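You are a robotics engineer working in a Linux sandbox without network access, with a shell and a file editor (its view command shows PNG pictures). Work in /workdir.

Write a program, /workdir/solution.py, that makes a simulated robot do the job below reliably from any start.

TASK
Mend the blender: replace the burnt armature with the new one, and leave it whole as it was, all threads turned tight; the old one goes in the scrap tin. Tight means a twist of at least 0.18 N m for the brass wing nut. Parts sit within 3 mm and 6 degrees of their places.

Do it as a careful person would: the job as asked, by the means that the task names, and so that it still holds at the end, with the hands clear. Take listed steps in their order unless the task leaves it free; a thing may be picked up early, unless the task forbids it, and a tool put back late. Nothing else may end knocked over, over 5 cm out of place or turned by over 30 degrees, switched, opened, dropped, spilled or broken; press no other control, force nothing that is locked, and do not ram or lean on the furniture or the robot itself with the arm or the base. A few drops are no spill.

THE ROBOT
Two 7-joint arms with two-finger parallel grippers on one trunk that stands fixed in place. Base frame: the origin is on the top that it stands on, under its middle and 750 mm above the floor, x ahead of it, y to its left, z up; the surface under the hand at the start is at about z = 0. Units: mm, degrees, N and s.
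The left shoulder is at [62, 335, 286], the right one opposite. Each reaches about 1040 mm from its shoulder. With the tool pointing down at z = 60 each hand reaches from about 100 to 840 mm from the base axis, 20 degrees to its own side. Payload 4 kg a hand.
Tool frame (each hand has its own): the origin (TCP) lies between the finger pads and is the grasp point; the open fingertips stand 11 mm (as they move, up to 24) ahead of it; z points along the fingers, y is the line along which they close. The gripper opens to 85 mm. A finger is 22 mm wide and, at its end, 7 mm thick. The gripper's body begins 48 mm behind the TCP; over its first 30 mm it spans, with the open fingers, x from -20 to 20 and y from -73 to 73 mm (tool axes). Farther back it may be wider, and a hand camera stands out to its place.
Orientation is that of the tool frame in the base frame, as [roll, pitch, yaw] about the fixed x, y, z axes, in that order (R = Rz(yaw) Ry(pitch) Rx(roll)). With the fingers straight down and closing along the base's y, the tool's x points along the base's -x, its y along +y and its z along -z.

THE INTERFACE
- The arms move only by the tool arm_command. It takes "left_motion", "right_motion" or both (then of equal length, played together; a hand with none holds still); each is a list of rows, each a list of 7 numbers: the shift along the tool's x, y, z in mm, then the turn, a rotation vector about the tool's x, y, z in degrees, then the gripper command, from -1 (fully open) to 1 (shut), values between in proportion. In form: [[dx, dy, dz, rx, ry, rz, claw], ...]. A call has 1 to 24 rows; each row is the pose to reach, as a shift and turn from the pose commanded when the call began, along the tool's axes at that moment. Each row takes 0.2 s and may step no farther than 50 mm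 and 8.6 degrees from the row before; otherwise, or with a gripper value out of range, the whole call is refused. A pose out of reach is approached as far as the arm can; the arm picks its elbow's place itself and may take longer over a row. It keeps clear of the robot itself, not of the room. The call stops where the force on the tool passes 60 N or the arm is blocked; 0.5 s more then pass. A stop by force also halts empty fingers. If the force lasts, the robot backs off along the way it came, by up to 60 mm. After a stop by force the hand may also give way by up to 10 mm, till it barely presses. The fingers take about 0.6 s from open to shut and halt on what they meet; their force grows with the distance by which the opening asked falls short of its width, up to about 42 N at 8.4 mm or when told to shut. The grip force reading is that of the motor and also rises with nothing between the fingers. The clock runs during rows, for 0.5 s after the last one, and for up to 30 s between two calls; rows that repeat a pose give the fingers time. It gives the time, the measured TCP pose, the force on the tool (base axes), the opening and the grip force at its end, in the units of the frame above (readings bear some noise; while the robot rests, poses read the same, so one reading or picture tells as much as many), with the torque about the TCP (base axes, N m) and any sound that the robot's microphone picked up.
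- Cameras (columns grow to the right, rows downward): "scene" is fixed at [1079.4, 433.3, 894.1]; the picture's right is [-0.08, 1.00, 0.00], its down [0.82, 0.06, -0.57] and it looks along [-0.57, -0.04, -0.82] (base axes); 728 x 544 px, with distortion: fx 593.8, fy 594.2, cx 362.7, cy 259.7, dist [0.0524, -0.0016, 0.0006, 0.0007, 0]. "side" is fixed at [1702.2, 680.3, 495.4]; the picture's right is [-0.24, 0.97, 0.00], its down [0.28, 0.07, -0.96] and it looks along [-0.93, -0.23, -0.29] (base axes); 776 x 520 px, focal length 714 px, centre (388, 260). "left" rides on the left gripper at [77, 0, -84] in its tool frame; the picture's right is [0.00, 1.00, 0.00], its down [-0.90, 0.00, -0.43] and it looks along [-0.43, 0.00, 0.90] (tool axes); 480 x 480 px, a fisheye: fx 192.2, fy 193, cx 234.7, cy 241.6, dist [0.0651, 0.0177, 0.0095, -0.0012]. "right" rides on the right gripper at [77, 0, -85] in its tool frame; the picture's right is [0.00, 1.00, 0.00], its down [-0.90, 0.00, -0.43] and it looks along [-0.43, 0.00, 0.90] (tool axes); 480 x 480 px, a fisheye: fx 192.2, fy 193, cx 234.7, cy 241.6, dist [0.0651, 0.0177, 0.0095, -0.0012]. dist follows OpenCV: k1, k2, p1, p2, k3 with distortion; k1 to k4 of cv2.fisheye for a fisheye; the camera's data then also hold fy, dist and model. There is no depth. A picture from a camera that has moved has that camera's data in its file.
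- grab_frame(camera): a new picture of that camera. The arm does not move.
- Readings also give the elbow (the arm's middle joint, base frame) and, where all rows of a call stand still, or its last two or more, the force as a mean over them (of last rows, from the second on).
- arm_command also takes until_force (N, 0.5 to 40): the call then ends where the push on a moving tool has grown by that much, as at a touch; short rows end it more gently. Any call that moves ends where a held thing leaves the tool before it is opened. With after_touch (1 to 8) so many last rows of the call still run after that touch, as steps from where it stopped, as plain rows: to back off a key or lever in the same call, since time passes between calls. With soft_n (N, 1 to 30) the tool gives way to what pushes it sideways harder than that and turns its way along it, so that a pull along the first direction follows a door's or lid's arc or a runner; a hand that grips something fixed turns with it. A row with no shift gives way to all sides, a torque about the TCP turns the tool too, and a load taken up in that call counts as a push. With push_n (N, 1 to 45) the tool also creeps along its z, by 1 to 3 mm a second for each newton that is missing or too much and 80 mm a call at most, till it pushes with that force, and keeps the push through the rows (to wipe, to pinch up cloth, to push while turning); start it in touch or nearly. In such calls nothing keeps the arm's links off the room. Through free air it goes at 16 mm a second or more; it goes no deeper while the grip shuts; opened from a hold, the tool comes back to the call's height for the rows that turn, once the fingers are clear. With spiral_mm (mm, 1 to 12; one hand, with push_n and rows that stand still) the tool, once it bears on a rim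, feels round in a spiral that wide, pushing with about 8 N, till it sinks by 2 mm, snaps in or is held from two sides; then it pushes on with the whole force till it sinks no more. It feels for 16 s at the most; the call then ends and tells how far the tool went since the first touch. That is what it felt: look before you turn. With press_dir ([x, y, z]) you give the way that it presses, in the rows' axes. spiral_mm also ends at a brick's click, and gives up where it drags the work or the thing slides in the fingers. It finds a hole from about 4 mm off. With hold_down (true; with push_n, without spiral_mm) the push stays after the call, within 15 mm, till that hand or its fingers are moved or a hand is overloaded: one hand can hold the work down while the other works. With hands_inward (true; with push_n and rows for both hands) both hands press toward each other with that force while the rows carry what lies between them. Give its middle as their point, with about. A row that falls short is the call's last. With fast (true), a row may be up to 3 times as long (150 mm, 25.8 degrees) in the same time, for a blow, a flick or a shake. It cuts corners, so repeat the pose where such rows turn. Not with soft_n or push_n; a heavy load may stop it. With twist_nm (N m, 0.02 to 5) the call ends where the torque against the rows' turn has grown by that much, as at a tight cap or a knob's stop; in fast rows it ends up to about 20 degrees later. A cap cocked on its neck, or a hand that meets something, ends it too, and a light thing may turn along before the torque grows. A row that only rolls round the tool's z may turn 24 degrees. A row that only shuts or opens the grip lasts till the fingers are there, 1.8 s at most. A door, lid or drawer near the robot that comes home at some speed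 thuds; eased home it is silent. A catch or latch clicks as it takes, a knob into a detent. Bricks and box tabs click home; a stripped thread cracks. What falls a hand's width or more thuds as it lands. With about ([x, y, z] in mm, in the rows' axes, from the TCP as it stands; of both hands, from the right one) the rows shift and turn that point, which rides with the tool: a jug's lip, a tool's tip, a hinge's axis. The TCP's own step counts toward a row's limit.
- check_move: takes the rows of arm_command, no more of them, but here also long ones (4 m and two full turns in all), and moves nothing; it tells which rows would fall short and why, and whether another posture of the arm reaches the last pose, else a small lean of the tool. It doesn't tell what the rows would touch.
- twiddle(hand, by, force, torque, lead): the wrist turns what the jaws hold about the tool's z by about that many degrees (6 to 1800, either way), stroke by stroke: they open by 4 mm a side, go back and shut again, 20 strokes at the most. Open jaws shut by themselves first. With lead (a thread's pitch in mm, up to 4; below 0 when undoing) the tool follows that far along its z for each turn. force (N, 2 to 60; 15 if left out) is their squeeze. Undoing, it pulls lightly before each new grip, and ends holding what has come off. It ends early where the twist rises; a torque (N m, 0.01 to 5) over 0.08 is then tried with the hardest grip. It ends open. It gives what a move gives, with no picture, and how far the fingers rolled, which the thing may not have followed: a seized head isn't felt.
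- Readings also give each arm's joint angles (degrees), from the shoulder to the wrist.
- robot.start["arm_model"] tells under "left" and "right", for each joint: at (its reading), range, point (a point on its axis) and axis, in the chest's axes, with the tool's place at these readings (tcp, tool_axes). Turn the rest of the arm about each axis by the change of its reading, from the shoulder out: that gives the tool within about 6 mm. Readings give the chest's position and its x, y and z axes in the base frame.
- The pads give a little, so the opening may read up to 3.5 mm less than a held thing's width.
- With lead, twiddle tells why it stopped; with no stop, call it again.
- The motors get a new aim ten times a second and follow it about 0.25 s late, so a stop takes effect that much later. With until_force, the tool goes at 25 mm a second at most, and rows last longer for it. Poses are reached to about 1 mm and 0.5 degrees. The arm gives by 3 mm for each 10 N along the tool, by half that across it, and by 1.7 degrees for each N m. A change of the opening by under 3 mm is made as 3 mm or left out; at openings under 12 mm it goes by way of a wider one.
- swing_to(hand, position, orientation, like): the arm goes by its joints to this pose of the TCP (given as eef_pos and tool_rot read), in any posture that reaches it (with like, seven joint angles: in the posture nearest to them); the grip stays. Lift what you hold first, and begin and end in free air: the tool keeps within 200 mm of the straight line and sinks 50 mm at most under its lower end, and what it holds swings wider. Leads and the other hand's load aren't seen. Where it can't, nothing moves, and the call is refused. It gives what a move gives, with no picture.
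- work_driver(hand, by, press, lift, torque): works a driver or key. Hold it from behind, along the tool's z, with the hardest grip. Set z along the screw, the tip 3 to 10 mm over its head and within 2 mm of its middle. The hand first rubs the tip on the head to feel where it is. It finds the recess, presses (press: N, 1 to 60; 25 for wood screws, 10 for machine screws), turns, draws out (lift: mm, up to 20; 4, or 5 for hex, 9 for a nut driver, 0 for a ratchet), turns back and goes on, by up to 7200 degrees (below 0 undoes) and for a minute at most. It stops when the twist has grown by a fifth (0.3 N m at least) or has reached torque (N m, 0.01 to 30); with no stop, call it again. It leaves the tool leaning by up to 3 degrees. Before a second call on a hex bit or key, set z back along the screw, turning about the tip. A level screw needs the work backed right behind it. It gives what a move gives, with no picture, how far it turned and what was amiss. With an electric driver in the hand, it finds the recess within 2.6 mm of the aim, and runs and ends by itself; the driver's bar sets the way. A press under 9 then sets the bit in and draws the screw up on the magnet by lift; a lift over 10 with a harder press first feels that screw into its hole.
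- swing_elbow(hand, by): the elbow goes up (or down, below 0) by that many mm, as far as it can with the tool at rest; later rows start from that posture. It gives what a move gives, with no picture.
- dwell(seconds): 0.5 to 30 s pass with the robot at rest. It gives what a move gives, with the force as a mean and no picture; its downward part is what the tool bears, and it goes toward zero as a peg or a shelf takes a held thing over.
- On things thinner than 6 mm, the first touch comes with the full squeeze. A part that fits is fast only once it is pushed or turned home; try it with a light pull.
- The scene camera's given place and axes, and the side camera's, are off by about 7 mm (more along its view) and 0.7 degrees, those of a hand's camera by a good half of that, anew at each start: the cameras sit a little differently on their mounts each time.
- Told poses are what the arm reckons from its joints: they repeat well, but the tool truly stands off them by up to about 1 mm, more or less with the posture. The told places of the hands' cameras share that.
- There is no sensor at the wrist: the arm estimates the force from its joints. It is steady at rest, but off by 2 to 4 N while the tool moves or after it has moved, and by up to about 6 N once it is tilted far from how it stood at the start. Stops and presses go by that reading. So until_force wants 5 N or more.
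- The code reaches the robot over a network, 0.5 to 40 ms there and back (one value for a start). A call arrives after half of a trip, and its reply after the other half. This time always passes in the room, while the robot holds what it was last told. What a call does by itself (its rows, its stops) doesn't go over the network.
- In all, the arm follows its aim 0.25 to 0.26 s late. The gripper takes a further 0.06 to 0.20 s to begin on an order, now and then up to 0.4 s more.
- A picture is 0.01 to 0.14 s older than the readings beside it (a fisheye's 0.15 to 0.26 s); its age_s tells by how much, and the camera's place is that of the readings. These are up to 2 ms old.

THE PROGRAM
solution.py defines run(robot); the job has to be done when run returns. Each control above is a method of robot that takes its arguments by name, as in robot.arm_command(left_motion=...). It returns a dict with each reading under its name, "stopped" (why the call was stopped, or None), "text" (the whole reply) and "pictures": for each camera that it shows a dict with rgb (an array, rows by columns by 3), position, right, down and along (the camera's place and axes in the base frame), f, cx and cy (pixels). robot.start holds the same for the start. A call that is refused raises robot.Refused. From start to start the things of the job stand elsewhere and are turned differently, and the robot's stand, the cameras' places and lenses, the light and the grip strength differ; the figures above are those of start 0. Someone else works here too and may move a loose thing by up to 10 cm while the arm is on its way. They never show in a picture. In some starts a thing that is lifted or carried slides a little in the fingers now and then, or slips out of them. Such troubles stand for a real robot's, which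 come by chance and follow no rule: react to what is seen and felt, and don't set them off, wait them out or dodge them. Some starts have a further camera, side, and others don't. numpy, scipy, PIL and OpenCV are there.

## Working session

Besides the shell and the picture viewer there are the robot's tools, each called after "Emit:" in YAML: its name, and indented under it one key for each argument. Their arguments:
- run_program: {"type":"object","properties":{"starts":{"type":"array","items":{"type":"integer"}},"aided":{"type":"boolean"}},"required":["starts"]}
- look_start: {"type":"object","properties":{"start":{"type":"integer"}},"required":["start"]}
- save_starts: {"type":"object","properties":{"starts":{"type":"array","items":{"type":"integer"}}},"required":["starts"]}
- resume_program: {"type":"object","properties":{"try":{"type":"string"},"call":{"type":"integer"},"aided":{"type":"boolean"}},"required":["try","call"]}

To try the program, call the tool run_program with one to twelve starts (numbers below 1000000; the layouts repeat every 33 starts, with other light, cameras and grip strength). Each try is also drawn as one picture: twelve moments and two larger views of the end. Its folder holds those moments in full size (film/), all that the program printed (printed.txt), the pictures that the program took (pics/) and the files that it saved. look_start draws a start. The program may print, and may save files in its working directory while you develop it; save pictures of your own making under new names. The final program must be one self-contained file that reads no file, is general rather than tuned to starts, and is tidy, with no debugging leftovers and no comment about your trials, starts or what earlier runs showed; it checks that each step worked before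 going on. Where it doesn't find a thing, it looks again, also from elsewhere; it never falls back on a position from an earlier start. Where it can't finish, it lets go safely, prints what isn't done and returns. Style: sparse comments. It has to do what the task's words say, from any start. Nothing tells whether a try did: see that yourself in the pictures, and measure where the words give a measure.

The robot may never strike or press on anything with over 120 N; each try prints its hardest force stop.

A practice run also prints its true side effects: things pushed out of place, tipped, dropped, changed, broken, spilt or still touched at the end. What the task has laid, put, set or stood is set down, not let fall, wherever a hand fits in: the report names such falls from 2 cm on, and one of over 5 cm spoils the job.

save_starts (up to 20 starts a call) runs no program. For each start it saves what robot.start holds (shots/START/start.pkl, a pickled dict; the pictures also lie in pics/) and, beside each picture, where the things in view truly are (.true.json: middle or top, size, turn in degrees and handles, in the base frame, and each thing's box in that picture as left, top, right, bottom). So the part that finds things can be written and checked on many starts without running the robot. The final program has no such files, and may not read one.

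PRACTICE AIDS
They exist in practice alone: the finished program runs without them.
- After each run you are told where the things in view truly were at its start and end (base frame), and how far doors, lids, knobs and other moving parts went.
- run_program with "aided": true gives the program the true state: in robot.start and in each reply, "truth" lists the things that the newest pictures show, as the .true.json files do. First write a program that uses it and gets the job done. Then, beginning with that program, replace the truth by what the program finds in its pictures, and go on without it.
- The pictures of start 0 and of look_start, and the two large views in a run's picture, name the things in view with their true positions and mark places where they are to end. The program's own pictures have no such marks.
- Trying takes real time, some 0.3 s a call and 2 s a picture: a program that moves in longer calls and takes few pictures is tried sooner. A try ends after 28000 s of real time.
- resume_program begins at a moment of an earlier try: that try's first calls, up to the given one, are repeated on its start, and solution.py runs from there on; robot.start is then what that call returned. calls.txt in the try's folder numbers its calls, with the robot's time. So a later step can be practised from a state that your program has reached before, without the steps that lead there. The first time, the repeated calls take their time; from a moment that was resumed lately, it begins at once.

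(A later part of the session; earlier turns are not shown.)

```bash
cd /workdir && wc -l dev/main.py && sed -n 1,420p dev/main.py
```

```text
1304 dev/main.py
"""Replaces the burnt armature of a blender motor, with the left arm and its hand camera."""

from collections import namedtuple
from contextlib import suppress
from itertools import islice, product

import cv2
import numpy as np
from scipy import ndimage
from scipy.optimize import least_squares
from scipy.spatial.transform import Rotation

UP = np.array([0.0, 0.0, 1.0])
UPRIGHT = np.zeros(3)
SHOULDER = np.array([60.0, 330.0, 286.0])
HAND_LENGTH = 309.5
WRIST_NEAR, WRIST_REACH = 255, 712
PRESSING_REACH = 24.3
SURVEY_Z = 340
HOVER_Z = 200
CARRY_Z = 172
CELL = 5
MAX_LEAN = 62  # with the camera on top, the gripper's body then still clears the bench
SLIDE = 17  # a part may hang this much lower in the fingers than it was gripped
LIGHT, FIRM = 2.5, 9  # by how much the opening asked falls short of a part's width
PITCH = 1.0
THREAD = 6.0
PUSH_FIT = 10
WING_LEAD = 22.5  # the fingers then lie on flats of the nut's hub and against its wings
TIGHT_NM = 0.55  # well over the 0.18 N m asked, as the wrist's estimate is rough


class Stuck(Exception):
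    """A step can't be done."""


class Slipped(Exception):
    """The held part has left the fingers."""


# Geometry

def turn(yaw):
    return Rotation.from_euler('z', yaw, degrees=True).as_matrix()


def heading(yaw):
    return turn(yaw)[:, 0]


def bearing(vector):
    return np.degrees(np.arctan2(vector[1], vector[0]))


def nearest(angle, to, period):
    return angle + period * round((to - angle) / period)


def apart(a, b):
    return np.linalg.norm((a - b)[..., :2], axis=-1)


def at_height(point, z):
    return np.array([point[0], point[1], z], float)


def leaning(toward, by):
    return np.cross(UP, heading(toward)) * by


def tool_axes(yaw, lean=UPRIGHT):
    return Rotation.from_rotvec(lean, degrees=True).as_matrix() @ turn(yaw) @ np.diag([-1.0, 1.0, -1.0])


def fingertip(opening):
    return np.sqrt(55 ** 2 - (opening / 2 - 7) ** 2) - 31


def in_reach(tcp, axes):
    return WRIST_NEAR < np.linalg.norm(tcp - HAND_LENGTH * axes[:, 2] - SHOULDER) < WRIST_REACH


def grid(centre, cells, step):
    ticks = np.arange(-cells, cells + 1) * step
    return centre + np.stack([*np.meshgrid(ticks, ticks), np.zeros((len(ticks), len(ticks)))], -1)


def box(xs, ys, zs):
    return np.array([[x, y, z] for x in xs for y in ys for z in zs], float)


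def slab(x, y, low, high):
    return box((-x, x), (-y, y), (low, high))


def drum(radius, low, high, x=0):
    return np.array([at_height(radius * heading(a), z) + [x, 0, 0] for a in range(0, 360, 15) for z in (low, high)])


def underside(opening):
    """Points on the fingers, the gripper's body, its camera and the wrist, in the tool frame."""
    y, z = opening / 2, fingertip(opening)
    half = np.r_[box((-11, 0, 11), (y, y + 7), (z,)),
                 box((-13, 0, 13), (y + 16,), (z - 15,)),
                 box((-18, 0, 18), (y + 28,), (z - 38,)),
                 box((-20, 0, 20), (y / 2 + 48,), (-30,)),
                 box((-20, 0, 20), np.linspace(0, 73, 6), (-48,)),
                 box((-45, 45, 62, 79, 96), (0, 16), (-72,)),
                 box((-45, 45, 65, 85, 105), (0, 25, 50), (-135,)),
                 box((-50, 0, 50), (0, 50), range(-170, -360, -35))]
    return np.r_[half, half * [1, -1, 1]]


# Colours, from log ratios that are zero on the bench's wood: red R/G, yellow G/B, bright G

def ramp(x, none, full):
    return np.clip((x - none) / (full - none), 0, 1).astype('f4')


def wood(red, yellow, bright):
    return ramp(np.hypot(red, yellow), 0.2, 0.1)


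def not_wood(red, yellow, bright):
    return 1 - wood(red, yellow, bright) * ramp(bright, -1.1, -0.6)


def paper(red, yellow, bright):
    return (ramp(red + yellow, -0.15, -0.3) * ramp(bright, 0, 0.1) + 1 - wood(red, yellow, bright)) / 2


def blue(red, yellow, bright):
    return ramp(2 * red + yellow, -0.75, -1.0)


def bluish(red, yellow, bright):
    return ramp(red + yellow, -0.25, -0.7)


def grey(red, yellow, bright):
    return ramp(red + yellow, -0.1, -0.3) * (1 - blue(red, yellow, bright))


def dull(red, yellow, bright):
    return grey(red, yellow, bright) * ramp(bright, 0.3, 0.1)


def light_grey(red, yellow, bright):
    return grey(red, yellow, bright) * ramp(bright, -1, -0.4)


def black(red, yellow, bright):
    return ramp(red + yellow + bright, -0.6, -1.2) * ramp(red + yellow, -0.05, -0.2) * (1 - blue(red, yellow, bright))


def pale(red, yellow, bright):
    return ramp(2 * red + yellow + bright, -1.6, 0)


def glint(red, yellow, bright):
    return ramp(red, -0.03, -0.09) * ramp(yellow, -0.28, -0.15) * ramp(bright, 0.15, 0.3)


def brass(red, yellow, bright):
    return np.minimum(ramp(yellow, 0.05, 0.3) * ramp(red, 0.35, 0.2) + glint(red, yellow, bright), 1)


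def brass_on_steel(red, yellow, bright):
    return np.minimum(ramp(yellow, -0.15, 0.35) * ramp(red, 0.35, 0.2) + glint(red, yellow, bright), 1)


def scarlet(red, yellow, bright):
    return ramp(red, 0.2, 0.7) * ramp(yellow, 0.25, 0.05)


def copper(red, yellow, bright):
    return ramp(red + yellow, 0.2, 0.6) * ramp(yellow, -0.05, 0.1)


# The things: a look is a colour and convex pieces, drawn in order, with a margin that lacks the colour

SOLID, HOLE, EITHER = 1, 2, 3
Look = namedtuple('Look', 'colour margin symmetry pieces')
WING_NUT = [(drum(6.6, 0, 8), SOLID)] + [(box((5 * s, 13.7 * s), (-1.6, 1.6), (5, 13.2)), SOLID) for s in (-1, 1)]
PLATE = Look(bluish, 12, 180, [(slab(75, 55, 0, 8), SOLID), (slab(46, 35, 8, 84), EITHER),
                               (slab(48, 13, 84, 138), EITHER), (drum(17, 130, 165), EITHER)])
BOLT = Look(pale, 3.5, 0, [(drum(4.8, 8, 10), SOLID)])
FITTED_NUT = Look(brass_on_steel, 3.5, 180, WING_NUT + [(drum(2.8, 8, 13), HOLE)])
TIN = Look(dull, 8, 90, [(slab(40, 40, 0, 80), EITHER), (slab(40, 40, 60, 80), SOLID)])
SCRAP = Look(black, 6, 0, [(drum(18, 35, 45), SOLID)])
SHEET = np.array([[x, 193 * up - 96.5, 265 * up] for up in (0, 0.42, 1) for x in (-210, 210)])
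LEAFLET = Look(paper, 25, 360, [(SHEET, EITHER), (SHEET[:4], SOLID)])
BOLTS = box((-64, 64), (-44, 44), (0,))
STUD_X = 34
STATOR_TOP, STUD_TOP, SHAFT_TOP = 84, 137, 158
TIN_FLOOR = 4

# seat: height of the part's foot on the motor; grip: height of the TCP over that foot
Kind = namedtuple('Kind', 'seat grip width opening radius height look tilt lean foot', defaults=(0, 0, UPRIGHT))
COUPLER = Kind(143, 26.5, 32.8, 48, 17, 24, Look(black, 4, 0, [(drum(15.8, 0, 19.2), SOLID)]))
SLINGER = Kind(132.7, 25.5, 28, 42, 14, 10, Look(scarlet, 4, 0, [(drum(14, 0, 9.5), SOLID), (drum(5, 10, 10), EITHER)]))
NUT = Kind(124, 26.5, 12.9, 22, 14, 15, Look(brass, 4, 180, WING_NUT + [(drum(3, 8, 8), EITHER)]))
BRACKET = Kind(84, 56, 26, 42, 45, 49, Look(light_grey, 3.5, 180, [
    (slab(43, 13, 39, 40), SOLID), (drum(3.3, 40, 40, STUD_X), HOLE), (drum(3.3, 40, 40, -STUD_X), HOLE),
    (drum(12, 40, 49), EITHER), (drum(12, 49, 49), SOLID), (drum(4.3, 49, 49), HOLE)]))
FAN = Kind(96, 34, 16.8, 34, 24, 19, Look(light_grey, 4, 0, [(drum(23.5, 0, 2), SOLID), (drum(8.5, 0, 19), EITHER)]))
ARMATURE = Kind(22, 123, 8, 30, 21, 136, Look(copper, 4, 0, [
    (drum(21, 20, 56), EITHER), (drum(17.5, 62, 68), SOLID), (drum(13, 74, 74), EITHER),
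    (drum(6, 75, 76), HOLE), (drum(4, 76, 136), EITHER)]))
BLOCK_FLOOR = 10


def rests_of(colour, pieces, tilts, lean, handle, depth, width, rolls=(0,)):
    """The ways in which a part lies when tilted about y, each as a kind of its own.

    The fingers close along y, at the height handle of the part's axis, and reach past it by depth;
    they have to take it with that lean to turn it upright.
    """
    kinds = []
    for tilt, roll in [(tilt, roll) for tilt in tilts for roll in rolls if abs(tilt) == 90 or not roll]:
        axes = Rotation.from_euler('zy', [90 + roll, tilt], degrees=True).as_matrix()
        points = np.concatenate([piece for piece, _ in pieces]) @ axes.T
        foot = -at_height(handle * axes[:, 2], points[:, 2].min())
        look = Look(colour, 3.5, 360, [(piece @ axes.T + foot, role) for piece, role in pieces])
        grip = foot[2] + handle * axes[2, 2] - depth + fingertip(width)
        radius = np.ptp(points[:, 1]) / 2
        kinds.append(Kind(None, grip, width, width + 16, radius, np.ptp(points[:, 2]), look, tilt, lean, foot))
    return kinds


LOOSE_NUT = [(drum(6.6, 0, 8), SOLID)] + [
    (np.array([[s * x, y, z] for x, z in ((4.5, 7), (12.5, 4.3), (14.7, 13), (6.7, 15.5)) for y in (-1.6, 1.6)]), SOLID)
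    for s in (-1, 1)]
LOOSE_COUPLER = [(drum(16, 0, 18), SOLID)] + [
    (box((8, 15.5), (-1.5, 1.5), (18, 24)) @ turn(yaw), SOLID) for yaw in range(0, 360, 60)]
COUPLER_RESTS = rests_of(black, LOOSE_COUPLER, (0, -90, -180), -30, 10, 6, 32.6, rolls=(-20, 0, 20))
SLINGER_RESTS = rests_of(scarlet, [(drum(14, 0, 10), SOLID)], (0, -90), -30, 5, 5, 28)
NUT_RESTS = rests_of(brass, LOOSE_NUT, (0, -90, -128, -180), 0, 10, 6, 28, rolls=(-20, 0, 20))
BRACKET_RESTS = rests_of(light_grey, [(slab(43, 13, 36, 40), SOLID), (drum(11.5, 33, 49), SOLID)]
                         + [(drum(6.5, 0, 36, x), SOLID) for x in (-STUD_X, STUD_X)], (0, -80), -22, 51, 7, 24)
FAN_RESTS = rests_of(light_grey, [(drum(17, 2, 9), EITHER), (drum(23.5, 0, 2), SOLID), (drum(8.4, 0, 19), SOLID)],
                     (0, -139, -180), -30, 1, 8, 47)
ARMATURE_RESTS = rests_of(not_wood, [(drum(4, 0, 136), SOLID), (np.r_[drum(20, 28, 62), drum(14, 17, 73)], SOLID)],
                          (90,), 58, 86, 10, 8)

Sighting = namedtuple('Sighting', 'score place yaw')


def best(sightings):
    return max(sightings, key=lambda one: one.score)


class Part:
    def __init__(self, name, kind, rests, offset=0):
        self.name, self.kind, self.rests, self.offset = name, kind, rests, offset
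        self.rest = kind  # the way it stands or lies
        self.place = None
        self.yaw = 0.0
        self.lift = 0.0  # how far a nut has come up its thread
        self.foot = None  # in the tool frame, while it is held askew

    def outline(self, yaw):
        points = np.concatenate([piece for piece, _ in self.rest.look.pieces]) @ turn(yaw).T * [1.1, 1.1, 0]
        return np.r_[points, points + self.rest.height * UP]


class Finder:
    def match(self, look, place, yaws, reach, step):
        """Where within reach of the place, and at which of the yaws, the outline fits best."""
        slack = round(reach / step)
        hits, in_sight = self.evidence(look, place, yaws, slack, step)
        scores = np.sum(hits / np.maximum(in_sight, 0.4), 0) - 1
        k, row, column = np.unravel_index(scores.argmax(), scores.shape)
        return Sighting(float(scores.max()), place + np.array([column - slack, row - slack, 0]) * step, yaws[k])

    def locate(self, look, place, reach, step):
        rough = self.match(look, place, range(0, look.symmetry or 1, 10), reach, 3 * step)
        yaws = rough.yaw + (np.arange(-8, 8.1, min(2 * step, 2)) if look.symmetry else np.zeros(1))
        return self.match(look, rough.place, yaws, 8 * step, step)

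    def search(self, looks, centre, reach, step):
        """Likely places over a wide area, best first."""
        found, distinct = [], []
        for look, tile in product(looks, grid(centre, round(reach / 80), 80).reshape(-1, 3)):
            rough = self.match(look, tile, range(0, look.symmetry or 1, 15), 42, 2 * step)
            if rough.score > 0.15:
                found.append(self.match(look, rough.place, rough.yaw + np.array([-5, 0, 5]), 6 * step, step))
        for one in sorted(found, key=lambda one: -one.score):
            if one.score > 0.25 and all(apart(one.place, other.place) > 20 for other in distinct):
                distinct.append(one)
        return distinct


class View(Finder):
    """A picture with its camera; mount corrects the camera's given place and axes."""

    def __init__(self, picture, mount=(0,) * 6):
        self.picture, self.mount = picture, np.array(mount, float)
        light = np.log(picture['rgb'].astype('f4') + 6)
        some = cv2.resize(light, None, fx=0.25, fy=0.25, interpolation=cv2.INTER_AREA).reshape(-1, 3)
        some = some[some.mean(1) >= np.percentile(some.mean(1), 35)]
        warmth = some[:, 0] - some[:, 2]
        cut = np.percentile(warmth, [10, 95]).mean()
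        for _ in range(5):
            cut = (np.median(warmth[warmth >= cut]) + np.median(warmth[warmth <= cut])) / 2
        bench = some[warmth >= cut]
        self.light = light - np.median(bench - bench[:, 1:2], 0) - np.median(bench[:, 1])
        self.clear = np.ones(light.shape[:2], 'f4')
        if picture.get('model') == 'fisheye':
            rows, columns = np.indices(self.clear.shape)
            self.clear[np.hypot(columns - picture['cx'], rows - picture['cy']) > len(light) / 2 - 10] = 0

    def camera(self, mount=None):
        mount = self.mount if mount is None else mount
        axes = np.c_[self.picture['right'], self.picture['down'], self.picture['along']]
        tilt = Rotation.from_rotvec(mount[3:], degrees=True).as_matrix()
        return self.picture['position'] + axes @ mount[:3], axes @ tilt

    def pixels(self, points, mount=None):
        picture = self.picture
        eye, axes = self.camera(mount)
        rays = (points - eye) @ axes
        radius = np.hypot(rays[..., 0], rays[..., 1]) + 1e-9
        angle = np.arctan2(radius, rays[..., 2])
        bend = list(picture.get('dist', ()))
        if picture.get('model') != 'fisheye':
            angle, bend = np.tan(np.minimum(angle, 0.9)), bend[:2]
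        scale = angle * np.polyval(bend[::-1] + [1], angle ** 2) / radius
        focal = [picture['f'], picture.get('fy', picture['f'])]
        return rays[..., :2] * scale[..., None] * focal + [picture['cx'], picture['cy']]

    def hide(self, points):
        cv2.fillConvexPoly(self.clear, cv2.convexHull(np.int32(self.pixels(points) * 16)), 0, shift=4)

    def sample(self, colour, points):
        """How much each point has of the colour, and whether it is in clear sight."""
        pixels = self.pixels(points).astype('f4')
        r, g, b = cv2.split(cv2.remap(self.light, pixels, None, cv2.INTER_CUBIC))
        return colour(r - g, g - b, g), cv2.remap(self.clear, pixels, None, cv2.INTER_LINEAR)

    def evidence(self, look, place, yaws, slack, step):
        """The shares of the outline and of its margin that look right, and that are in sight, by yaw and shift."""
        eye = self.camera()[0]
        solids = [piece for piece, role in look.pieces if role == SOLID]
        middle = place + UP * np.mean([piece[:, 2].mean() for piece in solids])

        def cast(piece, yaw):
            rays = place + piece @ turn(yaw).T - eye
            return (eye + rays * (middle[2] - eye[2]) / rays[:, 2:] - middle)[:, :2] / step

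        half = int(max(np.abs(cast(piece, yaw)).max() for piece in solids for yaw in yaws) + look.margin / step + 4)
        amount, clear = self.sample(look.colour, grid(middle, half + slack, step))
        shares = np.zeros((2, 2, len(yaws), 2 * slack + 1, 2 * slack + 1), 'f4')
        for k, yaw in enumerate(yaws):
            roles = np.zeros((2 * half + 1,) * 2, 'u1')
            for piece, role in look.pieces:
                cv2.fillConvexPoly(roles, cv2.convexHull(np.int32((cast(piece, yaw) + half) * 16 + 0.5)), role, shift=4)
            inside = roles == SOLID
            gap = cv2.distanceTransform(np.uint8(~inside), cv2.DIST_L2, 5) * step
            margin = ~inside & (gap <= look.margin) & (roles != EITHER)
            for z, (zone, wanted) in enumerate([(inside, amount), (margin, 1 - amount)]):
                weight = cv2.GaussianBlur(np.float32(zone / max(zone.sum(), 1)), (0, 0), 0.4 / step)
                shares[:, z, k] = [cv2.matchTemplate(layer, weight, cv2.TM_CCORR) for layer in (wanted * clear, clear)]
        return shares


class Views(list, Finder):
    """Several views that judge together."""

    def evidence(self, *guess):
        return np.mean([view.evidence(*guess) for view in self], 0)


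def motor_candidates(view):
    """Blue patches within reach that have wood all round them."""
    cells = grid(at_height(SHOULDER, 8), 170, CELL)
    radius = apart(grid(UPRIGHT, 24, CELL), UPRIGHT)
    merit = np.float32(apart(cells, SHOULDER) < WRIST_REACH)
    for colour, ring in ((blue, (radius > 30) & (radius < 85)), (wood, (radius > 95) & (radius < 120))):
        merit *= cv2.filter2D(np.prod(view.sample(colour, cells), 0), -1, ring / ring.sum())
    found = []
    for _ in range(3):
        spot = cells.reshape(-1, 3)[merit.argmax()]
        one = view.locate(PLATE, at_height(spot, 0), 60, 1.5)
        found.append(one._replace(score=one.score * np.sqrt(max(merit.max(), 0))))
        merit[apart(cells, spot) < 120] = 0
    return found


def hidden(eye, point, height, x, y):
    crossing = point + (eye - point) * (height - point[2]) / (eye[2] - point[2])
    return abs(crossing[0]) < x and abs(crossing[1]) < y


def motor_marks(view, motor, reach, nuts=()):
    """The plate's bolts and the fitted nuts, each as (view, point on the motor, pixel)."""
    eye = (view.camera()[0] - motor.place) @ turn(motor.yaw)
    marks = []
    for point in BOLTS:
        if not hidden(eye, point + 9 * UP, 84, 49, 40):
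            one = view.match(BOLT, motor.place + turn(motor.yaw) @ point, [0], reach, 0.2)
            if one.score > 0.1:
                marks.append((view, point + 9 * UP, view.pixels(one.place + 9 * UP)))
    for nut in nuts:
        point = np.array([nut.offset, 0, NUT.seat])
        if eye[2] < 320 and not hidden(eye, point + 5 * UP, 160, 26, 26):
            one = view.locate(FITTED_NUT, motor.place + turn(motor.yaw) @ point, reach, 0.25)
            if one.score > 0.25:
                marks.append((view, point + 8 * UP, view.pixels(one.place + 8 * UP)))
    return marks


def adjust(marks, motor, mount, trust):
    """Fits the motor's pose and the camera's mount to the marks; the score is the misfit in pixels."""
    def misfit(x):
        errors = [view.pixels(at_height(x, 0) + turn(x[2]) @ point, x[3:]) - pixel for view, point, pixel in marks]
        return np.concatenate(errors + [(x[3:] - mount) * np.repeat([0.05, 0.4], 3) * trust])

    fit = least_squares(misfit, np.r_[motor.place[:2], motor.yaw, mount], loss='soft_l1', f_scale=0.5)
    spread = np.median(np.abs(fit.fun[:-6])) if len(marks) >= 5 else np.inf
```

```bash
cd /workdir && sed -n 420,860p dev/main.py
```

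```text
    spread = np.median(np.abs(fit.fun[:-6])) if len(marks) >= 5 else np.inf
    return Sighting(spread, at_height(fit.x, 0), fit.x[2]), fit.x[3:]


class Bench:
    """A map round the motor: where the wood is bare and how high the leaflet stands."""

    def __init__(self, centre, views):
        self.cells = grid(centre, 110, CELL)
        wooden = np.max([np.prod(view.sample(wood, self.cells), 0) for view in views], 0) > 0.5
        patches = ndimage.label(ndimage.binary_opening(wooden, iterations=3))[0]
        self.bare = patches == 1 + np.bincount(patches.ravel(), minlength=2)[1:].argmax()
        self.top = ndimage.binary_dilation(ndimage.binary_closing(self.bare, iterations=14), iterations=8)
        leaflet = best(views.match(LEAFLET, centre + 290 * heading(yaw + 90), yaw + np.arange(-20, 21, 10), 130, 10)
                       for yaw in range(0, 360, 45))
        for reach in (50, 15):
            leaflet = views.match(LEAFLET, leaflet.place, leaflet.yaw + np.arange(-12, 13, 2), reach, reach / 8)
        x, y, _ = np.moveaxis((self.cells - leaflet.place) @ turn(leaflet.yaw), -1, 0)
        self.ground = np.interp(y, (-100, 100), (0, 280)) * (abs(x) < 215) * (y < 105) * (leaflet.score > 0.55)
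        self.canopy = widened(self.ground, 25)

    def read(self, layer, points):
        index = np.clip(np.int32(np.round((points - self.cells[0, 0]) / CELL)), 0, len(layer) - 1)
        return layer[index[..., 1], index[..., 0]]

    def heights(self, solids):
        heights = self.ground.copy()
        for points in solids:
            footprint = np.zeros(heights.shape, 'u1')
            outline = np.int32((points - self.cells[0, 0])[:, :2] / CELL * 16)
            cv2.fillConvexPoly(footprint, cv2.convexHull(outline), 1, shift=4)
            heights = np.maximum(heights, footprint * float(points[:, 2].max()))
        return heights

    def clearance(self, heights, tcp, axes, opening):
        points = tcp + underside(opening) @ axes.T
        below = self.read(heights, points)
        return np.min(points[:, 2] - below - 3 * (below > 1))


def widened(heights, by):
    return ndimage.maximum_filter(heights, footprint=apart(grid(UPRIGHT, by // CELL, CELL), UPRIGHT) <= by + 1)


Aim = namedtuple('Aim', 'at yaw lean opening')


class Arm:
    """The left arm, led by poses in the base frame; the yaw runs on unwrapped, like the wrist."""

    def __init__(self, robot):
        self.robot, self.reply = robot, robot.start
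        self.commanded_axes = self.axes
        self.aim = Aim(self.position, self.read('tool_rot')[2] + 180, UPRIGHT, 85)
        self.first_middle = self.aim.yaw + self.read('joint angles')[6]
        self.load = None
        self.adrift = True

    def read(self, name):
        return np.array(self.reply['left_' + name], float)

    @property
    def position(self):
        return self.read('eef_pos')

    @property
    def axes(self):
        return Rotation.from_euler('xyz', self.read('tool_rot'), degrees=True).as_matrix()

    def middle(self, place):
        """The yaw at which the wrist is in the middle of its range over that place."""
        return nearest(bearing(SHOULDER - place), self.first_middle, 360)

    @staticmethod
    def leg(start, step=25, spin=8, hold=0, **changes):
        end = start._replace(**changes)
        swing = abs(end.yaw - start.yaw) + np.linalg.norm(end.lean - start.lean)
        count = max(1, int(np.ceil(max(np.linalg.norm(end.at - start.at) / step, swing / spin) - 1e-6)))
        return [Aim(*(a + (b - a) * k / count for a, b in zip(start[:3], end[:3])), end.opening)
                for k in range(1, count + 1)] + [end] * hold

    def go(self, until_force=None, twist_nm=None, **leg):
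        return self.play([leg], until_force=until_force, twist_nm=twist_nm)

    def path(self, legs):
        aims = [self.aim]
        for leg in legs:
            aims += self.leg(aims[-1], **leg)
        return aims[1:]

    def rows(self, aims):
        inverse = self.commanded_axes.T
        return [np.r_[inverse @ (aim.at - self.aim.at),
                      Rotation.from_matrix(inverse @ tool_axes(aim.yaw, aim.lean)).as_rotvec(degrees=True),
                      1 - 2 * aim.opening / 85].tolist() for aim in aims]

    def reaches(self, legs):
        aims = self.path([dict(leg, step=150, spin=30) for leg in legs])
        return 'fall short' not in self.robot.check_move(left_motion=self.rows(aims))['text']

    def play(self, legs, **limits):
        """Runs the legs; False if the arm was stopped or fell short."""
        aims = self.path(legs)
        limits = {name: limit for name, limit in limits.items() if limit}
        return all(self.send(aims[i:i + 24], limits) for i in range(0, len(aims), 24))

    def send(self, aims, limits):
        start = self.aim
        self.reply = self.robot.arm_command(left_motion=self.rows(aims), **limits)
        self.aim = end = aims[-1]
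        self.commanded_axes = tool_axes(end.yaw, end.lean)
        stopped = self.reply['stopped']
        short = 'out of reach' in self.reply['text']
        self.adrift = self.adrift or bool(stopped) or short
        arrived = not stopped and not (short and np.linalg.norm(self.position - end.at) > 2)
        if stopped and "row's line" in stopped:
            way = end.at - start.at
            self.aim = end._replace(at=start.at + way * (way @ (self.position - start.at)) / (way @ way + 1e-9))
        elif not arrived:
            self.commanded_axes = self.axes
            yaw = nearest(bearing(-self.axes[:, 0]), (start.yaw + end.yaw) / 2, 360)
            lean = Rotation.from_matrix(self.axes @ tool_axes(yaw).T).as_rotvec(degrees=True)
            self.aim = Aim(self.position, yaw, lean if np.linalg.norm(lean - end.lean) > 1.5 else end.lean, end.opening)
        if self.load and (self.read('grasp_force') < 3 or self.read('opening') < 2 or 'left the tool' in (stopped or '')):
            self.load = None
            raise Slipped('a part has slipped out of the fingers')
        return arrived

    def settle(self):
        """After a stop the commanded pose is known only roughly; this makes it exact again."""
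        if not self.adrift:
            return
        axes = tool_axes(self.aim.yaw, self.aim.lean)
        try:
            self.reply = self.robot.swing_to(
                hand='left', position=self.aim.at.tolist(), like=self.read('joint angles').tolist(),
                orientation=Rotation.from_matrix(axes).as_euler('xyz', degrees=True).tolist())
        except self.robot.Refused:
            return
        self.commanded_axes, self.adrift = axes, False

    def raise_elbow(self):
        try:
            self.reply = self.robot.swing_elbow(hand='left', by=200)
        except self.robot.Refused:
            return
        self.adrift = True

    def twist(self):
        return self.read('wrist_torque')[2]


class Repair:
    def __init__(self, robot):
        self.robot, self.arm = robot, Arm(robot)
        self.mount = np.zeros(6)
        self.motor = self.tin = self.block = self.bench = self.survey = None
        self.nuts = [Part('first wing nut', NUT, NUT_RESTS, STUD_X), Part('second wing nut', NUT, NUT_RESTS, -STUD_X)]
        self.covers = [Part('jar coupler', COUPLER, COUPLER_RESTS), Part('water slinger', SLINGER, SLINGER_RESTS),
                       *self.nuts, Part('top bracket', BRACKET, BRACKET_RESTS), Part('cooling fan', FAN, FAN_RESTS)]
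        self.burnt = Part('burnt armature', ARMATURE, ARMATURE_RESTS)
        self.new = Part('new armature', ARMATURE, [ARMATURE, *ARMATURE_RESTS])
        self.obstacles = {}
        self.offsets = []  # where along the tool's x the parts are seen as they come off the motor

    def steps(self):
        return ([('find the motor', self.find_motor, ()), ('find the tin', self.find_tin, ()),
                 ('find the new armature', self.find_spare, ())]
                + [('take off the ' + part.name, self.take_off, (part,)) for part in self.covers]
                + [('put the burnt armature in the tin', self.take_off, (self.burnt,))]
                + [('fit the ' + part.name, self.put_on, (part,)) for part in [self.new] + self.covers[::-1]])

    # Looking

    def look(self):
        arm = self.arm
        arm.settle()
        arm.go(hold=1)
        view = View(self.robot.grab_frame(camera='left')['pictures']['left'], self.mount)
        y, z = arm.read('opening') / 2, fingertip(arm.read('opening'))
        finger = (box((-12.5, 12.5), (y - 1, y + 9.5), (z + 1, z - 40)),
                  np.r_[box((-12.5, 12.5), (y, y + 13), (z - 3,)), box((-16, 16), (y, y + 22), (z - 40,))],
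                  np.r_[box((-16, 16), (y, y + 26), (z - 32,)), box((-22, 22), (0, 75), (-48, -78))])
        in_the_way = [piece * [1, side, 1] for piece in finger for side in (-1, 1)]
        if arm.load and arm.load.kind is ARMATURE:
            in_the_way.append(drum(23, 50, 110))
        for piece in in_the_way:
            view.hide(arm.position + piece @ arm.axes.T)
        return view

    def look_from(self, place, yaw, z):
        """A view from height z, or from as much higher as the things around demand."""
        if self.bench:
            heights = widened(self.heights(), 15)
            while self.bench.clearance(heights, self.above(place, z), tool_axes(yaw), self.arm.aim.opening) < 4:
                z += 5
        self.travel(self.above(place, z), yaw, z)
        return self.look()

    def look_round(self, place, z, aside=0):
        """Views from four sides, beginning with the nearest yaw."""
        middle = self.arm.middle(place)
        first = nearest(self.motor.yaw, middle + 135, 90)
        yaws = np.clip(first - np.arange(4) * 90, middle - 142, middle + 142)
        return Views(self.look_from(place - aside * heading(yaw), yaw, z)
                     for yaw in (yaws if self.arm.aim.yaw > middle else yaws[::-1]))

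    def mask(self, views, sought):
        for view, solid in product(views, self.solids(sought)):
            view.hide(solid)

    def find_motor(self):
        self.rest_right_hand()
        home = self.arm.position
        pictures = self.robot.start['pictures'].values()
        for sweep in (0, 30, -30, None):
            found = [one for picture in pictures for one in motor_candidates(View(picture))]
            tried = []
            for one in sorted(found, key=lambda one: -one.score):
                if one.score > 0.03 and all(apart(one.place, other) > 60 for other in tried):
                    tried.append(one.place)
                    if self.measure_motor(one):
                        return
            if sweep is not None:
                place = SHOULDER + 520 * heading(bearing(home - SHOULDER) + sweep)
                self.travel(place, self.arm.middle(place), SURVEY_Z)
                pictures = [self.look().picture, self.robot.grab_frame(camera='scene')['pictures']['scene']]
        raise Stuck('the motor is nowhere to be seen')

    def measure_motor(self, guess):
        """Fits the motor's pose from all sides, and the first time the hand camera's mount with it."""
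        first = self.bench is None
        self.travel(guess.place, self.arm.middle(guess.place) + 90, SURVEY_Z)
        if first:
            self.arm.raise_elbow()
        rough = self.look().locate(PLATE, guess.place, 120, 1.5)
        if rough.score < 0.5:
            return False
        self.motor = rough._replace(yaw=nearest(rough.yaw, self.arm.middle(rough.place) if first else guess.yaw, 180))
        high = self.look_round(rough.place, SURVEY_Z)
        plates = [view.locate(PLATE, rough.place, 30, 1) for view in high]
        marks = [(view, point, view.pixels(one.place + turn(nearest(one.yaw, self.motor.yaw, 180)) @ point))
                 for view, one in zip(high, plates) for point in BOLTS]
        trust = 1 if first else 100
        motor, mount = adjust(marks, self.motor, self.mount, trust)
        views = list(high)
        for reach in (7, 5, 3):
            for view in views:
                view.mount = mount
            marks = [mark for view in views for mark in motor_marks(view, motor, reach, self.nuts if first else ())]
            motor, mount = adjust(marks, motor, self.mount, trust)
            if motor.score > 0.7:
                return False
            if len(views) == len(high):
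                views += self.look_round(motor.place, self.carry_height() - 10 * first)
        self.motor, self.mount = motor, mount
        self.survey, self.bench = high, Bench(motor.place, high)
        return True

    def check_motor(self):
        """Whether the motor still stands where it was measured; if not, it is measured anew."""
        view = self.look()
        errors = [np.linalg.norm(view.pixels(self.on_motor(*point)) - pixel)
                  for _, point, pixel in motor_marks(view, self.motor, 5)]
        per_mm = view.picture['f'] / view.camera()[0][2]
        if len(errors) >= 2 and np.median(errors) < 1.5 * per_mm:
            return True
        if not any(self.measure_motor(self.motor) for _ in range(2)):
            raise Stuck('the motor has moved and is not to be seen')
        return False

    def sightings(self, sought, looks, around, step, survey=()):
        """Likely places of a thing on the bench: in the survey, then from more and more places."""
        def views():
            yield from survey
            for side in (None, 0, 180, 90, 270):
                place = around if side is None else self.motor.place + 170 * heading(self.motor.yaw + side)
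                yaw = self.arm.middle(place)
                view = self.look_from(place + 60 * heading(yaw), yaw, max(self.carry_height(), 240))
                self.mask([view], sought)
                yield view

        tried = []
        for count, view in enumerate(views()):
            found = view.search(looks, around, 400 if survey or count else 240, step)
            for one in islice((one for one in found if self.bench.read(self.bench.top, one.place)), 3):
                if all(apart(one.place, other) > 15 for other in tried):
                    tried.append(one.place)
                    yield one

    def from_plate(self, place):
        return np.max(np.abs((place - self.motor.place) @ turn(self.motor.yaw))[:2] - (75, 55))

    def find_tin(self):
        around, survey = (self.tin.place, ()) if self.tin else (self.motor.place, [self.survey])
        self.obstacles.pop('tin', None)
        for one in self.sightings(None, [TIN], around, 2, survey):
            if one.score > 0.58 and self.from_plate(one.place) > 0:
                self.tin = one
                self.obstacles['tin'] = one.place + slab(44, 44, 0, 82) @ turn(one.yaw).T
                return
        raise Stuck('the scrap tin is nowhere to be seen')

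    def find_spare(self):
        around = self.motor.place + BLOCK_FLOOR * UP
        for one in self.sightings(self.new, [ARMATURE.look], around, 1, [self.survey]):
            if one.score > 0.45 and self.from_plate(one.place) > 0 and apart(one.place, SHOULDER) < 820:
                yaw = self.arm.middle(one.place)
                close = self.look_from(one.place + 40 * heading(yaw), yaw, HOVER_Z).locate(ARMATURE.look, one.place, 15, 0.5)
                if close.score > 0.6:
                    return self.note(self.new, close)
        raise Stuck('the new armature is nowhere to be seen')

    def find(self, part):
        """Finds where a stray part is and how it rests."""
        kind, z = part.kind, 48 + max(2 * part.kind.radius, part.kind.height)
        self.arm.go(at=self.above(self.arm.aim.at, max(self.arm.aim.at[2], HOVER_Z), self.arm.aim.lean))
        self.arm.go(opening=85)
        for one in self.sightings(part, [rest.look for rest in part.rests], at_height(part.place, 0), 1):
            if apart(one.place, SHOULDER) > 850:
                continue
            views = self.look_round(one.place, z, 0.3 * z)
            self.mask(views, part)
            floors = (0, 8) if self.from_plate(one.place) < 12 else (0,)
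            guesses = [(rest, floor) for rest in part.rests for floor in ((BLOCK_FLOOR,) if rest is ARMATURE else floors)]
            seen = [views.locate(rest.look, at_height(one.place, floor), z / 4, 0.5) for rest, floor in guesses]
            rest, one = guesses[np.argmax([one.score for one in seen])][0], best(seen)
            if one.score > (0.33 if kind is NUT or kind is ARMATURE else 0.42):
                part.rest = rest if rest.tilt else kind
                return self.note(part, one if rest.tilt else one._replace(yaw=one.yaw + 90))
        raise Stuck(f'the {part.name} is nowhere to be seen')

    def note(self, part, sighting):
        part.place = sighting.place
        if part.rest.look.symmetry:
            part.yaw = nearest(sighting.yaw, part.yaw, part.rest.look.symmetry)
        if part.rest is ARMATURE:
            part.yaw, self.block = self.motor.yaw, part.place
            self.obstacles['block'] = at_height(part.place, 0) + drum(43, 0, 25)

    def seen_in_hand(self, part, lead):
        """How far the held part is off along the tool's x."""
        view = self.look()
        foot = self.arm.position + part.kind.grip * self.arm.axes[:, 2]
        one = view.match(part.kind.look, foot, [self.arm.aim.yaw - lead * (part.kind is NUT)], 6, 0.2)
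        return (one.place - foot) @ self.arm.axes[:, 0] if one.score > 0.4 else np.inf

    # Planning

    def on_motor(self, x, y, z):
        return self.motor.place + turn(self.motor.yaw) @ [x, y, z]

    def seat(self, part):
        return self.on_motor(part.offset, 0, part.kind.seat + part.kind.grip)

    def stroke(self):
        """The yaws between which the wrist turns a nut; at both, the fingers pass beside the shaft."""
        wanted = self.arm.middle(self.motor.place) - 90
        low = nearest(self.motor.yaw, wanted, 180)
        low += np.clip(wanted - low, -WING_LEAD, WING_LEAD)
        return low, low + 180

    def carry_height(self):
        return max(HOVER_Z, CARRY_Z + self.arm.load.kind.grip) if self.arm.load else HOVER_Z

    def solids(self, without):
        body = (slab(48, 42, 30, 92), slab(49, 15, 84, 140), drum(17, 140, 168))
        parts = [part for part in self.covers + [self.new] if part is not without and part.place is not None]
        return ([self.motor.place + piece @ turn(self.motor.yaw).T for piece in body] + list(self.obstacles.values())
                + [part.place + part.outline(part.yaw) for part in parts])

    def heights(self, without=None, plate=13):
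        return self.bench.heights(self.solids(without) + [self.motor.place + slab(75, 55, 0, plate) @ turn(self.motor.yaw).T])

    def free_spot(self, part, options):
        """A bare, roomy place near the motor, and the pose to set the part down in.

        Each option lists poses that all have to fit, as yaw and lean: to set it down, then to take it again.
        """
        arm, cells, heights = self.arm, self.bench.cells, self.heights(part)
        free = self.bench.bare & (heights < 1)
        room = ndimage.distance_transform_edt(free) * CELL - part.rest.radius
        stretch = apart(cells, SHOULDER)
        merit = np.minimum(room, 40) - 0.1 * apart(cells, self.motor.place) - 0.2 * np.maximum(stretch - 600, 0)
        usable = (room > 8) & (stretch < 690) & (stretch > 280)
        spots = cells[usable][np.argsort(-merit[usable])][::3]
        for margin in (15, 5):
            wide = widened(heights, margin)
            for spot, poses in product(spots, options):
                yaw, lean = poses[0]
                if (abs(yaw - arm.middle(spot)) < 112
                        and self.bench.read(free, spot + part.outline(part.yaw + yaw - arm.aim.yaw)).all()
                        and all(self.fits(part.rest, spot, *pose, wide) for pose in poses)):
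                    return spot, yaw, lean
        raise Stuck(f'there is no room on the bench for the {part.name}')

    def fits(self, rest, place, yaw, lean, heights):
        axes = tool_axes(yaw, lean)
        tcp = self.grip_point(rest, place, axes)
        return (abs(yaw - self.arm.middle(place)) < 160 and in_reach(tcp + 45 * UP, axes)
                and self.bench.clearance(heights, tcp, axes, rest.opening) > -1
                and (not lean.any() or self.arm.reaches(self.route(tcp, yaw, lean))))

    @staticmethod
    def grip_point(kind, place, axes):
        dip = 11 * abs(axes[2, 0]) + (kind.opening / 2 + 7) * abs(axes[2, 1])
        reach = fingertip(kind.width)
        return place + UP * max(kind.grip - reach, dip + 1) - reach * axes[:, 2]

    def plan_grip(self, part):
        """Yaw and lean to take the part with: upright and with room to spare, where that can be."""
        rest = part.rest
        wanted = part.yaw - WING_LEAD * (rest is NUT)
        yaws = wanted + np.array(sorted(range(-720, 721, 180 if rest.look.symmetry else 15), key=abs))
        home = bearing(SHOULDER - part.place)
        for plate in (13, 0):
            heights = self.heights(part, plate)
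            for by, margin in ((0, 10), (0, 5), (8, 5), (16, 5), (0, 0), (8, 0), (16, 0), (25, 0), (35, 0)):
                wide = widened(heights, margin)
                for toward, yaw in product((0, 45, -45, 90, -90, 135, -135, 180) if by else (0,), yaws):
                    if self.fits(rest, part.place, yaw, leaning(home + toward, by), wide):
                        return yaw, leaning(home + toward, by)
        raise Stuck(f'the hand cannot get at the {part.name}')

    # Moving

    def rest_right_hand(self):
        start = self.robot.start
        inverse = Rotation.from_euler('xyz', start['right_tool_rot'], degrees=True).inv()
        way = inverse.apply([0, min(0, -120 - start['right_eef_pos'][1]), 0])
        self.robot.arm_command(right_motion=[[*(way * k / 12).tolist(), 0, 0, 0, -1] for k in range(1, 13)])

    def route(self, end, yaw, lean):
        """The legs that lead up, across over everything on the bench and down to the end."""
        start = self.arm.aim
        height = max(self.carry_height(), end[2])
        for aim in [start, *self.arm.leg(start, at=end, yaw=yaw, lean=lean)] if self.bench else ():
            spare = self.bench.clearance(self.bench.canopy, at_height(aim.at, 0), tool_axes(aim.yaw, aim.lean), aim.opening)
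            height = max(height, self.carry_height() - HOVER_Z - spare)
        return [dict(at=self.above(start.at, max(height, start.at[2]), start.lean)),
                dict(at=self.above(end, height, lean), yaw=yaw, lean=lean), dict(at=end)]
```

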